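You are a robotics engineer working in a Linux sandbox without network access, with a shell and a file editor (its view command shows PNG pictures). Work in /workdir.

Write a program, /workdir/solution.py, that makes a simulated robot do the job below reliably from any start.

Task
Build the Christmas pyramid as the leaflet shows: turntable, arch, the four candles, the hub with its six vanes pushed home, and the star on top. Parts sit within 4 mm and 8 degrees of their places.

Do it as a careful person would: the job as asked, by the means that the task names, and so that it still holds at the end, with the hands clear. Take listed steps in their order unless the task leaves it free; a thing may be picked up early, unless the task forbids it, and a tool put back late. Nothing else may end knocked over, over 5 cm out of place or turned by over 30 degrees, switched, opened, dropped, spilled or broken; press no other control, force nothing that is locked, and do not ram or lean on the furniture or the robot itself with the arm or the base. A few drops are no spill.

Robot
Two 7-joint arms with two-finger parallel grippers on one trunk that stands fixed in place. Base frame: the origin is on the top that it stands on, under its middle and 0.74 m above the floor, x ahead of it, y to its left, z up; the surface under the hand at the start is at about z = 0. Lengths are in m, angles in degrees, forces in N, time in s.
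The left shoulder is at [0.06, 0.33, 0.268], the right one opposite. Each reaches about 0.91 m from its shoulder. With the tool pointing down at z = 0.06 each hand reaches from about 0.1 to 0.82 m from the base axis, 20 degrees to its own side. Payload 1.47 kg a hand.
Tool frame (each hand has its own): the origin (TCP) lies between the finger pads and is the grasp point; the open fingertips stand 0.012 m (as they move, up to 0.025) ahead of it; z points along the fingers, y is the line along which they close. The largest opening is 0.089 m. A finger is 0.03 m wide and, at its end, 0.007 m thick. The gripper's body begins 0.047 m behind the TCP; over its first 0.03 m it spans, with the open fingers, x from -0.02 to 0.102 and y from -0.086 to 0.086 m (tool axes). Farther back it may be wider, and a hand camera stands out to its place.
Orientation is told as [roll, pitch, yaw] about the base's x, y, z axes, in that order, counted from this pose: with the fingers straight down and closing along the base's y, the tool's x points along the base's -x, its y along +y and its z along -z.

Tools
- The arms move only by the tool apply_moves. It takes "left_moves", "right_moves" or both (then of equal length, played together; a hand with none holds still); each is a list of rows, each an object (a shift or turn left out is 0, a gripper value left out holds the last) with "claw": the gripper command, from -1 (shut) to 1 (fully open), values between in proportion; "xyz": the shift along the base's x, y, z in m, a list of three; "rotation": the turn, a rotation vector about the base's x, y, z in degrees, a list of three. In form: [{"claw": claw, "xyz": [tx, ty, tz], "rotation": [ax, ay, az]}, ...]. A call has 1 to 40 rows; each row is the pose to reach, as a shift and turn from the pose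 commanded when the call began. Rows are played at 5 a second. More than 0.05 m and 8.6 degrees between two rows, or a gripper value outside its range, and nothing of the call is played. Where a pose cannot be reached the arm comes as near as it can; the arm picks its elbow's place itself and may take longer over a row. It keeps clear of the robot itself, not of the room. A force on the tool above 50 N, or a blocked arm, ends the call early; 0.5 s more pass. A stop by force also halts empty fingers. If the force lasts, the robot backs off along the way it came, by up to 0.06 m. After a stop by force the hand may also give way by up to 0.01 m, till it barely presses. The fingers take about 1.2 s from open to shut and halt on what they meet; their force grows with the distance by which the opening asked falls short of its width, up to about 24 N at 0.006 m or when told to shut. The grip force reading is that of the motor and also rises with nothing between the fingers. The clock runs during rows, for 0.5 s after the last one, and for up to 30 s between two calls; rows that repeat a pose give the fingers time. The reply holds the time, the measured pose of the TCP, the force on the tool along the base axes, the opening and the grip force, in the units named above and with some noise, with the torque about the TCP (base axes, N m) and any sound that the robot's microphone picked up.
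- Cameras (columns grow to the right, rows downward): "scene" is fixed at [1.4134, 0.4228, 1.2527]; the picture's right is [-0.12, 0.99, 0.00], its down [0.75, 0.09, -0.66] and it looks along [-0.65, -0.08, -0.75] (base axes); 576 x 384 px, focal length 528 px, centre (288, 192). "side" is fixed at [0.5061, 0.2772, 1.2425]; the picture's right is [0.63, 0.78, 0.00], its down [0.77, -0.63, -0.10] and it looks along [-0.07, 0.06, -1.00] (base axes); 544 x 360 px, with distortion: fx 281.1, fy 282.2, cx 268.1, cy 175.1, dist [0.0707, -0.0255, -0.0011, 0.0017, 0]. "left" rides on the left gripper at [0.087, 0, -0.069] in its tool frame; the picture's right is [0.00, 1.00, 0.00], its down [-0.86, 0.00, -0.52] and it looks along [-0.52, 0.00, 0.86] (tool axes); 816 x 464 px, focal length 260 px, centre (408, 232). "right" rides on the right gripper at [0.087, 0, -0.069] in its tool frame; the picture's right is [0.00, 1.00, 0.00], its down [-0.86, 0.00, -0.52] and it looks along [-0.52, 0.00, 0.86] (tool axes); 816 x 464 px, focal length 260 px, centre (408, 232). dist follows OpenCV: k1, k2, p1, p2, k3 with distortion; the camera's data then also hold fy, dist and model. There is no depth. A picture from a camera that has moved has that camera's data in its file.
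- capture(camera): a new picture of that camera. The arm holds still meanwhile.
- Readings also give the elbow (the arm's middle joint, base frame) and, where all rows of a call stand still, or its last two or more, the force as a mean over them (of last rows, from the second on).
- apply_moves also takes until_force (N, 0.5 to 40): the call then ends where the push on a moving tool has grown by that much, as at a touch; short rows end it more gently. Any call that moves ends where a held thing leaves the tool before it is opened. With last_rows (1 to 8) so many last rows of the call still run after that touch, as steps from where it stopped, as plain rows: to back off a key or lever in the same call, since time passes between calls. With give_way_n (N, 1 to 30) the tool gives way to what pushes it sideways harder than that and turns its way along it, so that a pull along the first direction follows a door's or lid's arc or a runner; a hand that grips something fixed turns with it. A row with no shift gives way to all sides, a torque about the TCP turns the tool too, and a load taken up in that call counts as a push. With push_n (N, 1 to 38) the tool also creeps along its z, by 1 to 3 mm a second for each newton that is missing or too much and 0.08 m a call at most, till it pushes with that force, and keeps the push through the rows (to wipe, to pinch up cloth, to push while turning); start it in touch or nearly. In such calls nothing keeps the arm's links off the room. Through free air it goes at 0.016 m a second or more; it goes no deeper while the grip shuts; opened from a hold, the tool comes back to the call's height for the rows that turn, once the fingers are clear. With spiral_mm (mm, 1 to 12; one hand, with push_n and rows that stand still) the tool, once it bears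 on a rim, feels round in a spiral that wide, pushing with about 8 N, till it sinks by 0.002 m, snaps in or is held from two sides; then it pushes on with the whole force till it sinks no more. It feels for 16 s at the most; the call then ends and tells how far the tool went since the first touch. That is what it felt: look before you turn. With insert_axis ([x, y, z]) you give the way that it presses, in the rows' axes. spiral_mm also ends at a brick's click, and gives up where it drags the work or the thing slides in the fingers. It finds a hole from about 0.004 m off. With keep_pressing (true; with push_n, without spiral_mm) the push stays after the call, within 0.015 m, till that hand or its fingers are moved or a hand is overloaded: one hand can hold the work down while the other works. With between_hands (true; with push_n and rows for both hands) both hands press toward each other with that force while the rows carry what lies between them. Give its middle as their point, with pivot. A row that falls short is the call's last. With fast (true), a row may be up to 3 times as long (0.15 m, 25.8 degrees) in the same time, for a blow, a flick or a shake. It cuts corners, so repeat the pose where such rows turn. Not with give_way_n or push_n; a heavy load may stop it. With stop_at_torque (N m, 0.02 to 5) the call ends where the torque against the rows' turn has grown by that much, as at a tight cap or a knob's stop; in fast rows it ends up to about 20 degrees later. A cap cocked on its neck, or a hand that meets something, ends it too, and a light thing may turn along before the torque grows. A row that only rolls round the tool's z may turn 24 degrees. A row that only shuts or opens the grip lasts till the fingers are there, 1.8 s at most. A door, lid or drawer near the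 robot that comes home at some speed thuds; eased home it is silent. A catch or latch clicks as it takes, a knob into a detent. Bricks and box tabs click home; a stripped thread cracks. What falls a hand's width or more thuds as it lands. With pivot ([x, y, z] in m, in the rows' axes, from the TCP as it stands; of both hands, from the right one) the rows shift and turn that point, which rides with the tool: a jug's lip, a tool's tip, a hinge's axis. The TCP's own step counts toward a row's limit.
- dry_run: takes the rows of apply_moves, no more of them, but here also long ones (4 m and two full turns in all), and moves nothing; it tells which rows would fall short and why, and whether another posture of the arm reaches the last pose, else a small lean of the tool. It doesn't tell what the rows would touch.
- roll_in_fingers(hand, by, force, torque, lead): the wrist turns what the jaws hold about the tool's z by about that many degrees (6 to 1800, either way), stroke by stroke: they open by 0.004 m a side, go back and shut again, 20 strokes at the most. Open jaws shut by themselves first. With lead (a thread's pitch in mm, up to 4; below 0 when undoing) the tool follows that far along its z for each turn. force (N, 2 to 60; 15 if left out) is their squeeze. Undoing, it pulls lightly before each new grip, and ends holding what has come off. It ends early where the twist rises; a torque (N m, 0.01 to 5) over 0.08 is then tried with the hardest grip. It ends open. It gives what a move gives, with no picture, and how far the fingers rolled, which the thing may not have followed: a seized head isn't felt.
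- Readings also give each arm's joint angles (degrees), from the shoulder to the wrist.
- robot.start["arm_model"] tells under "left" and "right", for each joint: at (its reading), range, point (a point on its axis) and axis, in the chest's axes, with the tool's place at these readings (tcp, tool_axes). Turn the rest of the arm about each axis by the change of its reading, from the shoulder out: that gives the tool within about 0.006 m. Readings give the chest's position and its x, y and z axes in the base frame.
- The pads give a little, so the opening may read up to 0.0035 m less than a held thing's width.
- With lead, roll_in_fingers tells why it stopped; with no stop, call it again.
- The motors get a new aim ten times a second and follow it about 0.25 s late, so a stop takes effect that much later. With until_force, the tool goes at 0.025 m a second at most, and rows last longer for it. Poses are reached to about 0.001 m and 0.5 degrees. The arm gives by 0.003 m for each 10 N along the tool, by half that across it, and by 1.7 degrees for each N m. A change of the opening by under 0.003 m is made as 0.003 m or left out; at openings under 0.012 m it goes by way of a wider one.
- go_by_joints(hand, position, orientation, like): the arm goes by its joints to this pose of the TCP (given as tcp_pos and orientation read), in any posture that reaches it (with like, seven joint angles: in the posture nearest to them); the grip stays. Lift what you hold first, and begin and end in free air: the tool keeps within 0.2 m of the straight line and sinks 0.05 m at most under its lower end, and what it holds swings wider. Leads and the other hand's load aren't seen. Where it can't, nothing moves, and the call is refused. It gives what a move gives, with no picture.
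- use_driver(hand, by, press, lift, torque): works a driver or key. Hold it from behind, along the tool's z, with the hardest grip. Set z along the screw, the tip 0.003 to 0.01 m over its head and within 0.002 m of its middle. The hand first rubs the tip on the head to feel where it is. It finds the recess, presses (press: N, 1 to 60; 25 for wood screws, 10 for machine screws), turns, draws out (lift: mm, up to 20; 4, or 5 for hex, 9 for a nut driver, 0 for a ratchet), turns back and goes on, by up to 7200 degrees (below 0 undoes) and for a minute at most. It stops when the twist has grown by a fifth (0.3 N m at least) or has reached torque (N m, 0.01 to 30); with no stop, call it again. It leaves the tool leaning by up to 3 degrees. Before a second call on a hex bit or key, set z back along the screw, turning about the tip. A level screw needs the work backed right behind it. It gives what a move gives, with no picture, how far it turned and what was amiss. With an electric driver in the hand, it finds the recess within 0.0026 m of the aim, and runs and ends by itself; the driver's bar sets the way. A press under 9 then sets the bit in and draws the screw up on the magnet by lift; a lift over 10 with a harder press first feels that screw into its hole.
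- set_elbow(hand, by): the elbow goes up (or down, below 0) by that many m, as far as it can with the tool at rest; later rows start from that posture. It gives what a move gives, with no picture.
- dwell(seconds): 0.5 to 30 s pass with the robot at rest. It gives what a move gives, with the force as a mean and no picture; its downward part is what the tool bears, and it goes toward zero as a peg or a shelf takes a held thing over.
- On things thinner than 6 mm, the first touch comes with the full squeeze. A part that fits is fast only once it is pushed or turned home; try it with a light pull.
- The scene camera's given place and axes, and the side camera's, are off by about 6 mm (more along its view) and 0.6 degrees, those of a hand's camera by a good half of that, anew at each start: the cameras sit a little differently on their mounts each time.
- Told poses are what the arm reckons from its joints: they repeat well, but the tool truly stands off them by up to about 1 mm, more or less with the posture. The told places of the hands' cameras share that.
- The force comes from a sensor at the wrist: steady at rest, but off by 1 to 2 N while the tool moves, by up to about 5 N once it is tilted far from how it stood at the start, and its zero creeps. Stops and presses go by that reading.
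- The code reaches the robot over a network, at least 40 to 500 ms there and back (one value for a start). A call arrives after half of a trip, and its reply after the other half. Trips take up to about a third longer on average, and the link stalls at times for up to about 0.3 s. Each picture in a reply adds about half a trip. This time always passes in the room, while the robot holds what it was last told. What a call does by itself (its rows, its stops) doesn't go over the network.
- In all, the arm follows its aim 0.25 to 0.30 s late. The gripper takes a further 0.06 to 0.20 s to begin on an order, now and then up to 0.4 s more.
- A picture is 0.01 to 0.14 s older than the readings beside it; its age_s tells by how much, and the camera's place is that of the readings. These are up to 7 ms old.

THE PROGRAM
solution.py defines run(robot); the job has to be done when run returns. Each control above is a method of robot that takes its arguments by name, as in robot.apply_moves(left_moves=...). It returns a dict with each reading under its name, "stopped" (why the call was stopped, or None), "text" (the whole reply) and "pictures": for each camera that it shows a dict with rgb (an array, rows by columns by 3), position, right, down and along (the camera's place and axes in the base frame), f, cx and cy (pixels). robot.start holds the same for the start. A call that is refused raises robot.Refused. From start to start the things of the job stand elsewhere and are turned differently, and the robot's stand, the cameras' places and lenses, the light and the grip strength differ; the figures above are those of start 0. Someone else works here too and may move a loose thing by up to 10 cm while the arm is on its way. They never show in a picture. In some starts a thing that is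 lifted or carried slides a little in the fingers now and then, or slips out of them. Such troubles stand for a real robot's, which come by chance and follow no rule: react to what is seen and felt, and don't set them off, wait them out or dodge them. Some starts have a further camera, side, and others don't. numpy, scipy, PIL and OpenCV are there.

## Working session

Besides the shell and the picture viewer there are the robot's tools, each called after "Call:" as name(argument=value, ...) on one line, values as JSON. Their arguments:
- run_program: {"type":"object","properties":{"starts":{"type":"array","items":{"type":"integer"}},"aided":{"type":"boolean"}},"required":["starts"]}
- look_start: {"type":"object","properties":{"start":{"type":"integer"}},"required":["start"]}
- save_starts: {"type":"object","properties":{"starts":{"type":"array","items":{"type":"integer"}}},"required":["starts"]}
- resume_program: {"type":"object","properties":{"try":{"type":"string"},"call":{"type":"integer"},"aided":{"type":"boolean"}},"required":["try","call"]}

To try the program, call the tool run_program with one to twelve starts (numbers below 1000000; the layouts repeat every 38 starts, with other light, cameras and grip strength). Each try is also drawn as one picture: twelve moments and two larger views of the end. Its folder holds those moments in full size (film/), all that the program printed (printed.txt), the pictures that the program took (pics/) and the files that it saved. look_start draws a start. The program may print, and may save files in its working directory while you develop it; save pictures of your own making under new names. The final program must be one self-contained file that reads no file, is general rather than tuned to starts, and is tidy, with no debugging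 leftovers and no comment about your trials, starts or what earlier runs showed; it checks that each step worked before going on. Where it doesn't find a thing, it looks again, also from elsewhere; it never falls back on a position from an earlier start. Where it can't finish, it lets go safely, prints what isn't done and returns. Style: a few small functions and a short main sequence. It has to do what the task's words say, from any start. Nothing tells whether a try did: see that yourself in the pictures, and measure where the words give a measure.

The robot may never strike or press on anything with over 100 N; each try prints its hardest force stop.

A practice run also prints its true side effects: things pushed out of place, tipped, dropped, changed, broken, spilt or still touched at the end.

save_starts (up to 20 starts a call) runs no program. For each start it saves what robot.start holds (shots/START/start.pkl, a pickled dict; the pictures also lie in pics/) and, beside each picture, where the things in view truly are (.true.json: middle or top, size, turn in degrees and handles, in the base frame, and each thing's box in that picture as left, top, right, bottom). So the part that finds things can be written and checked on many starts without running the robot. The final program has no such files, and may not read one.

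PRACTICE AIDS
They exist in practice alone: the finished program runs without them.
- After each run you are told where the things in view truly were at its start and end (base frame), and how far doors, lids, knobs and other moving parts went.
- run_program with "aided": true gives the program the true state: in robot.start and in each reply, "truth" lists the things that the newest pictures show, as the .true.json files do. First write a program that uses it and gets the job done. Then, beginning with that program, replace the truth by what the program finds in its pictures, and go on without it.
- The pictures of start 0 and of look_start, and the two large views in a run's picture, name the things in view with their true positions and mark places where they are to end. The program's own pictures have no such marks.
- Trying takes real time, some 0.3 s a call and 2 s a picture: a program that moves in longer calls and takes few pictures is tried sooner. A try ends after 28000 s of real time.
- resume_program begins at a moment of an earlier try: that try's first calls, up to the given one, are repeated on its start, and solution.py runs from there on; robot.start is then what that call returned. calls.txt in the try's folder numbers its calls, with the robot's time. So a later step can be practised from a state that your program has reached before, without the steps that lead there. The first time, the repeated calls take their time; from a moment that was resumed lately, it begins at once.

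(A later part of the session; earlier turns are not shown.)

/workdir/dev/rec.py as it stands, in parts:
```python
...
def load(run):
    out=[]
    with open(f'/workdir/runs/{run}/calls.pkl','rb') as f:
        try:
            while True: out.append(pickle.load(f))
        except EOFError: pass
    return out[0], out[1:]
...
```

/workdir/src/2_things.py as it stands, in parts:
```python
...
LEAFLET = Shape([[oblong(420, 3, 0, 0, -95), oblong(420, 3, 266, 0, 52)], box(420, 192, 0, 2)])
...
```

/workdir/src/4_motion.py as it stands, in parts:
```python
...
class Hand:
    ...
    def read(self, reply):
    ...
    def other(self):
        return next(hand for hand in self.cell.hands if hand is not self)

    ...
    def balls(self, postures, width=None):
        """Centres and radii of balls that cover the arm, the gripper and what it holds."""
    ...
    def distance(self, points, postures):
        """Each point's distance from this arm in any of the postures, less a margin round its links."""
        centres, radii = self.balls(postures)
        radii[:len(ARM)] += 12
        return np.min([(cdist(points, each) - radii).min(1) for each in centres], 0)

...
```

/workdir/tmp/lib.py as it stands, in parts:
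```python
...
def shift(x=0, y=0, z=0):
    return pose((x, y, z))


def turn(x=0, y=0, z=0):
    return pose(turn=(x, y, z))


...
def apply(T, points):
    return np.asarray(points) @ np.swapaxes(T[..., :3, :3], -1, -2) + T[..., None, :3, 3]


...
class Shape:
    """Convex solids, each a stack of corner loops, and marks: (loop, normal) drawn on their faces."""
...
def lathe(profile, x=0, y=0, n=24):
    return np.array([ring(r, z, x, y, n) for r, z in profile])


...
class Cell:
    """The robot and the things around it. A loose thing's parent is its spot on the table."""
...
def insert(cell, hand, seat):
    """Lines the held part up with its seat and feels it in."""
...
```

View /workdir/tmp/a.png

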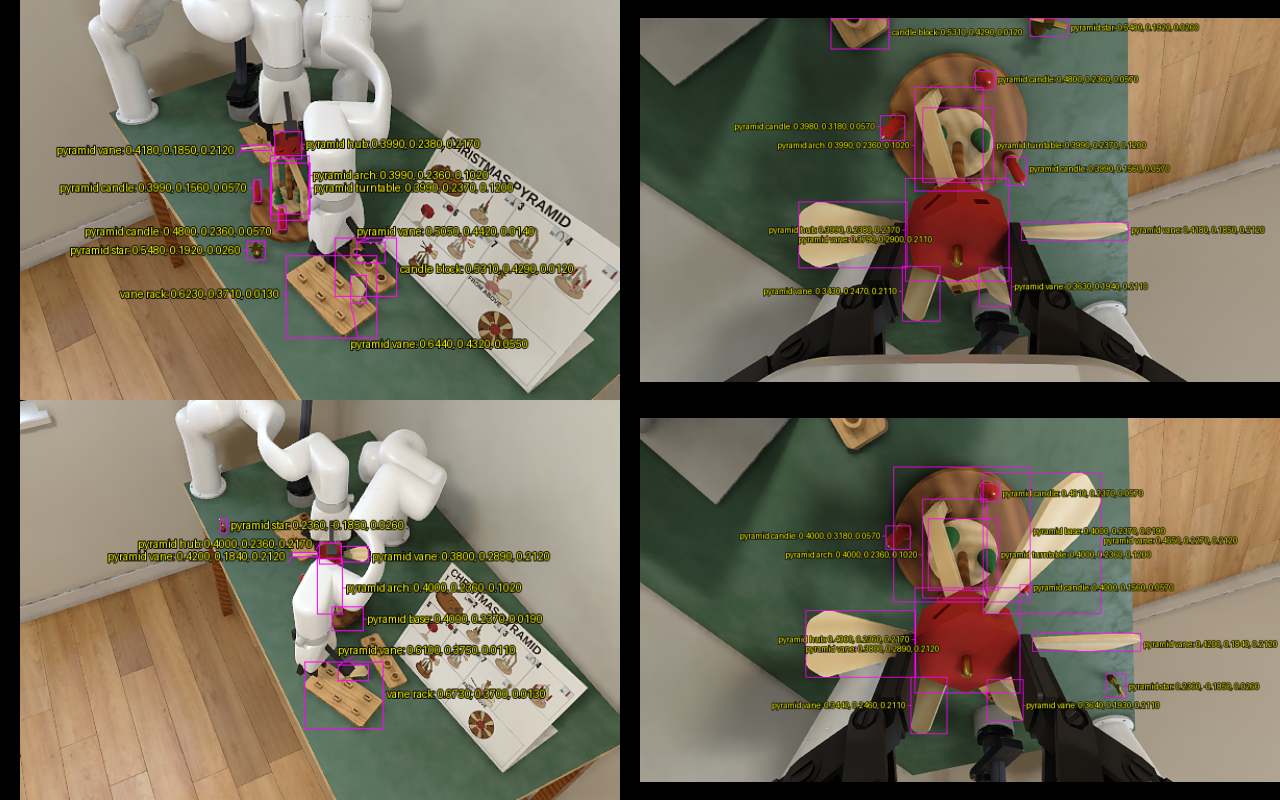

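```bash
cd /workdir; cat > tmp/r1.py <<'E'
import sys,glob,os; sys.path.insert(0,'/workdir/dev'); from off import *
np.set_printoptions(precision=0)
for d in sorted(glob.glob('runs/'+sys.argv[1]+'*')):
    run=os.path.basename(d); start,calls=load(run); state=start; n=0; seen=set()
    for name,kw,rep in calls:
        if isinstance(rep,str):
            h=kw['hand']; o='left' if h=='right' else 'right'; key=tuple(np.round(kw['like']))
            if key not in seen: print(run[4:],n,h,np.array(kw['position'])*1000,np.array(kw['orientation']),'q',np.array(kw['like']),'from',np.array(state[h+'_joint angles']),'w',round(state[h+'_width']*1000),rep[:60])
            seen.add(key)
        else:
            n+=1
            if 'left_width' in rep: state=rep
E
python tmp/r1.py 026 | sed 's/\. / /g; s/\.\]/]/g; s/  */ /g' | cut -c1-220; grep -A3 -B6 '^   \[72 ' runs/026_start225/log.txt | cut -c1-220; grep 'find leaflet' runs/026_start225/log.txt; awk '/===== candle/{n++} n==3' runs/026_start231/log.txt | grep -E "see|off|height|watch" | cut -c1-220 | head -14
```

```text
start219 279 left [368 515 464] [-84 19 -16] q [-32 34 -36 64 64 168 155] from [ -7 55 -24 71 52 146 150] w 25 it found no way there; nothing moved
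start220 256 left [770 363 149] [ 0 0 -127] q [-4 65 5 30 -4 85 51] from [-35 -30 0 118 0 92 120] w 25 it found no way there; nothing moved
start220 262 left [770 363 149] [-0 -0 53] q [ -3 65 0 30 -0 86 -130] from [ -8 -30 -0 118 -0 92 -22] w 25 it found no way there; nothing moved
start222 20 left [154 222 234] [ 0 -0 -166] q [ -30 -102 30 158 34 120 -4] from [-33 -30 -1 118 -1 92 -79] w 45 it found no way there; nothing moved
start224 325 left [484 336 210] [-90 35 -40] q [ -7 57 -26 69 54 146 150] from [-64 -22 31 99 12 65 63] w 3 it found no way there; nothing moved
start225 208 left [432 434 213] [-89 35 -9] q [-30 39 -17 97 51 129 151] from [-28 29 58 63 -26 100 -96] w 3 it found no way there; nothing moved
start225 208 left [364 433 278] [-46 21 3] q [-32 -0 -8 115 26 107 150] from [-28 29 58 63 -26 100 -96] w 3 it found no way there; nothing moved
start225 301 left [374 420 283] [-50 24 -10] q [-29 8 -6 106 24 115 147] from [ -31 7 16 61 25 51 -125] w 3 it found no way there; nothing moved
start225 301 left [319 509 391] [-0 0 1] q [-35 -30 0 118 0 92 147] from [ -31 7 16 61 25 51 -125] w 3 it found no way there; nothing moved
start226 46 right [174 159 240] [ 0 -0 -161] q [ 77 6 -0 108 0 66 58] from [ 65 -30 2 118 1 92 20] w 45 it found no way there; nothing moved
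start226 52 right [174 159 240] [-0 -0 19] q [ 77 6 0 108 -0 66 -122] from [ 49 10 -13 78 -21 83 -116] w 45 it found no way there; nothing moved
start226 255 left [433 362 211] [-90 35 -16] q [-22 35 -15 104 52 126 150] from [-70 2 45 52 6 88 62] w 3 it found no way there; nothing moved
start226 395 left [ 166 -123 110] [ 0 20 -143] q [ 81 16 3 117 -21 60 134] from [ 21 -30 2 118 1 92 141] w 30 it found no way there; nothing moved
start228 385 left [374 521 461] [-82 19 -14] q [-31 36 -39 62 66 168 154] from [ -6 57 -28 69 54 147 149] w 30 it found no way there; nothing moved
start229 202 left [424 397 309] [-42 25 -10] q [-21 11 -5 95 24 116 155] from [-36 18 32 20 -1 72 80] w 3 it found no way there; nothing moved
start229 202 left [517 401 421] [ -9 -9 -48] q [-20 3 5 82 12 99 117] from [-36 18 32 20 -1 72 80] w 3 it found no way there; nothing moved
start229 203 left [482 338 213] [-89 35 -38] q [-16 52 -11 72 47 140 155] from [-19 -5 16 69 -0 82 80] w 3 it found no way there; nothing moved
start229 373 left [355 523 467] [-85 21 -17] q [-41 32 -21 64 59 166 160] from [-16 53 -10 71 47 140 155] w 30 it found no way there; nothing moved
   see arch 0.79 [399.3 234.9  20.4] y45.2 t0.2 e[ 0.4 -0.8  0.4] | base 0.72 [399.4 235.2   0.2] y-135.0 t0.2 e[-0.6 -1.7  0.7]
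   seated [-0.31 -0.16  0.16] [0.11 0.04 0.24]
===== candle
choose candle left 74 pitch 0 36
   [70 352s/3.3] go_by_j right t=143.5 [ 369.6 -384.8  391. ] [0.0, 0.0, 86.4] F [0.4, -0.5, 0.4] w 88.8 [-11 -30   0 118   0  92  83] 
   [71 353s/1.7] apply_m left t=144.5 [396.3 233.2 233.2] [-0.3, -0.8, 45.0] F [0.2, -0.2, 0.5] w 36.0  
   [72 355s/1.8] go_by_j left t=146.2 [398.2 577.2 427.1] [-3.3, -19.9, 90.9] F [0.5, -0.5, 0.4] w 36.0 [ -10  -21  -13  109  -22   81 -111] 
   [73 358s/2.1] go_by_j left t=148.4 [397.  504.2 136. ] [0.1, 0.2, 165.8] F [-0.1, 0.2, 0.5] w 36.0 [-25 -10  -2 144   0  46 -41] 
   [74 359s/1.6] capture left
   see candle 0.76 [398.6 504.1  11.4] y15.9 t0.8 e[ 0.2  0.4 -0.3] | candle block 0.68 [459.2 521.4  -0.4] y15.9 t0.3 e[ 1.2 -0.7 -0.4]
find leaflet [382.08 734.93   1.48] 49.9 0.77
   see candle 0.78 [559.7 403.4  11.5] y59.9 t0.8 e[ 0.6 -0.1 -0.2] | candle block 0.78 [549.2 385.3  -0.5] y59.9 t0.1 e[ 0.2  0.3 -0.5]
   see candle 0.84 [559.7 403.1  10.9] y59.9 t1.4 e[ 0.7 -0.8 -0.8] | candle block 0.77 [549.2 385.   -1.1] y59.9 t0.1 e[ 0.2 -0.  -1.1]
   watch 95 7
   see base 0.67 [400.4 236.7  -0.4] y45.0 t0.3 e[ 0.3 -0.3  0.1] | candle 0.82 [480.9 236.6  60.2] y-75.0 t1.3 e[-0.5  0.1  0.5]
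   off [ 0.04 -0.31 40.29] [-1.01  1.22  0.04] slip [ 0.59 -0.    8.85] [-0.11 -1.04  0.01]
   see base 0.64 [400.3 236.5  -0.6] y45.0 t0.3 e[ 0.2 -0.4 -0.1] | candle 0.80 [481.2 236.9  39. ] y-74.9 t0.1 e[ 0.2 -0.2  0.3]
   off [-0.26  0.1  19.34] [-0.07  0.26  0.14] slip [ 0.78 -0.01  8.66] [-0.1  -1.29  0.01]
   height [ 0.38 -0.27 12.28]
   see base 0.65 [400.1 236.5  -0.7] y44.9 t0.2 e[-0.  -0.4 -0.2] | candle 0.80 [481.1 237.3  37.6] y-74.9 t0.3 e[0.1 0.1 0.9]
   off [-0.7   0.36 17.99] [-0.16  0.42  0.17] slip [ 1.02 -0.02  8.54] [-0.09 -1.49  0.01]
   height [ 0.34  0.13 12.54]
   see base 0.63 [400.2 236.4  -0.4] y44.9 t0.2 e[ 0.1 -0.6  0.1] | candle 0.79 [481.4 236.2  37.8] y-74.9 t0.4 e[ 0.5 -0.   1. ]
   off [ 0.23  0.3  17.93] [-0.21  0.55  0.2 ] slip [ 1.15 -0.02  8.42] [-0.07 -1.62  0.02]
   height [ 0.48 -0.32 12.36]
```

```bash
cd /workdir; cat > tmp/r2.py <<'E'
import sys,glob,os,types; sys.path.insert(0,'/workdir/dev'); from off import *
np.set_printoptions(precision=0)
rows=[]
COL=Shape([lathe([(27,140),(27,900)],n=12)]); FOOT=Shape([lathe([(53,0),(53,140)],n=12)])
for d in sorted(glob.glob('runs/02[246]*')):
    run=os.path.basename(d); start,calls=load(run); cell=Cell(types.SimpleNamespace(start=start)); H=dict(left=cell.left,right=cell.right); seen=set(); n=0
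    for name,kw,rep in calls:
        ref=isinstance(rep,str); n+=not ref
        if run=='026_start225' and n==72 and not ref:
            q=np.linspace(cell.left.posture,rep['left_joint angles'],30); c,r=cell.left.balls(q); g=LEAFLET.distance(apply(inv(shift(382,735)@turn(z=50)),c.reshape(-1,3))).reshape(30,-1)-r; print('leaflet gap',g.min(),g.min(0).argmin(),cell.left.posture)
        if not ref and 'left_width' in rep: [h.read(rep) for h in cell.hands]
        if name=='capture': continue
        h=H[kw.get('hand') or ('left' if 'left_moves' in kw else 'right')]; q=np.array(kw['like']) if ref else h.posture
        if ref and tuple(q.round()) in seen: continue
        if ref: seen.add(tuple(q.round()))
        c,r=h.balls(q); c=c[0]; g=COL.distance(c)-r; f=FOOT.distance(c)-r
        oc,orr=h.other.balls(h.other.posture); D=cdist(c,oc[0])-r[:,None]-orr; D[17:,17:]=999
        own=cdist(c[15:],c[:6])-r[15:,None]-r[:6]; ob=norm(c[14:,:2]-c[0,:2]*[0,0]-h.linkage.points[0,:2],axis=1)-r[14:]+np.maximum(c[14:,2]-260,0)
        rows.append((ref,run[:3]+run[9:],n,h.name[0],g.min(),g.argmin(),D.min(),np.unravel_index(D.argmin(),D.shape),own.min(),ob.min(),f.min(),q))
P=lambda x:print(x[0],x[1],x[2],x[3],f'col {x[4]:.0f}/{x[5]} other {x[6]:.0f}/{x[7][0]},{x[7][1]} own {x[8]:.0f} base {x[9]:.0f} foot {x[10]:.0f}',x[11])
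for x in rows:
    if x[0] and min(x[4],x[6],x[8],x[9]-63)<45: P(x)
for k in (4,6,8,9,10):
    print('accepted, least',k); [P(x) for x in sorted([x for x in rows if not x[0]],key=lambda x:x[k])[:9:3]]
ok=np.array([x[11] for x in rows if not x[0]]); print(ok.min(0),ok.max(0),cell.left.linkage.low,cell.left.linkage.high)
E
OMP_NUM_THREADS=1 python tmp/r2.py | sed 's/\. / /g; s/\.\]/]/g; s/  */ /g'
```

```text
leaflet gap 186.85333098527775 23 [ 17 -24 -1 140 -1 64 -118]
True 024202 376 r col 19/13 other 57/19,2 own 304 base 400 foot 96 [ 76 -11 -1 125 16 63 -87]
True 024205 20 r col -30/12 other 18/17,2 own 326 base 435 foot 83 [ 85 0 0 116 0 64 135]
True 024205 26 r col -30/12 other 20/40,2 own 326 base 434 foot 97 [ 85 0 -0 116 0 64 45]
True 024218 54 l col 156/19 other 383/19,0 own -25 base 97 foot 145 [ -17 -77 20 160 32 112 -141]
True 026220 256 l col 181/1 other 10/5,40 own 324 base 655 foot 156 [-4 65 5 30 -4 85 51]
True 026220 262 l col 181/1 other 7/5,40 own 316 base 635 foot 156 [ -3 65 0 30 -0 86 -130]
True 026222 20 l col 92/11 other 330/10,6 own -26 base 101 foot 129 [ -30 -102 30 158 34 120 -4]
True 026226 46 r col 31/12 other 19/40,1 own 326 base 461 foot 144 [ 77 6 -0 108 0 66 58]
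True 026226 52 r col 31/12 other 19/41,1 own 326 base 461 foot 144 [ 77 6 0 108 -0 66 -122]
True 026226 395 l col 25/11 other 31/16,0 own 324 base 411 foot 81 [ 81 16 3 117 -21 60 134]
accepted, least 4
False 022137 23 l col -49/19 other 176/15,8 own 244 base 395 foot 214 [ 84 -30 1 118 1 92 -83]
False 024205 31 r col -13/13 other 140/40,2 own 282 base 438 foot 209 [ 75 -21 4 112 1 88 80]
False 024137 54 r col -8/13 other 96/40,2 own 303 base 389 foot 89 [ 73 -13 5 126 1 66 33]
accepted, least 6
False 024212 162 l col 181/1 other 4/14,17 own 221 base 259 foot 156 [ -1 -9 4 154 1 35 136]
False 024218 102 l col 181/1 other 6/14,17 own 220 base 259 foot 156 [ -1 -10 4 154 0 36 138]
False 024205 173 l col 181/1 other 6/14,18 own 215 base 262 foot 156 [ -1 -12 4 152 -1 41 138]
accepted, least 8
False 026222 32 l col 150/15 other 355/15,0 own -27 base 85 foot 138 [ 116 -73 -46 160 -34 105 -153]
False 026222 34 l col 150/15 other 343/15,7 own -13 base 124 foot 143 [ 117 -72 -40 154 -29 110 -153]
False 022137 29 l col 135/40 other 350/40,0 own 6 base 89 foot 109 [101 -83 -25 169 -25 93 -85]
accepted, least 9
False 026222 32 l col 150/15 other 355/15,0 own -27 base 85 foot 138 [ 116 -73 -46 160 -34 105 -153]
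False 022137 29 l col 135/40 other 350/40,0 own 6 base 89 foot 109 [101 -83 -25 169 -25 93 -85]
False 026225 52 l col 98/19 other 336/19,0 own 7 base 92 foot 86 [120 -95 -39 168 -40 104 -28]
accepted, least 10
False 026223 25 r col 24/40 other 187/19,1 own 147 base 219 foot 29 [ 79 -40 2 160 2 60 12]
False 026223 26 r col 34/40 other 187/19,1 own 148 base 220 foot 43 [ 79 -40 2 160 2 60 12]
False 022114 373 l col 57/14 other 87/19,0 own 289 base 354 foot 46 [ 69 -0 7 143 35 31 -88]
[ -98 -99 -74 17 -68 9 -162] [148 73 124 173 61 153 169] [-175 -116 -175 -3 -175 -95 -175] [175 118 175 181 175 178 175]
```

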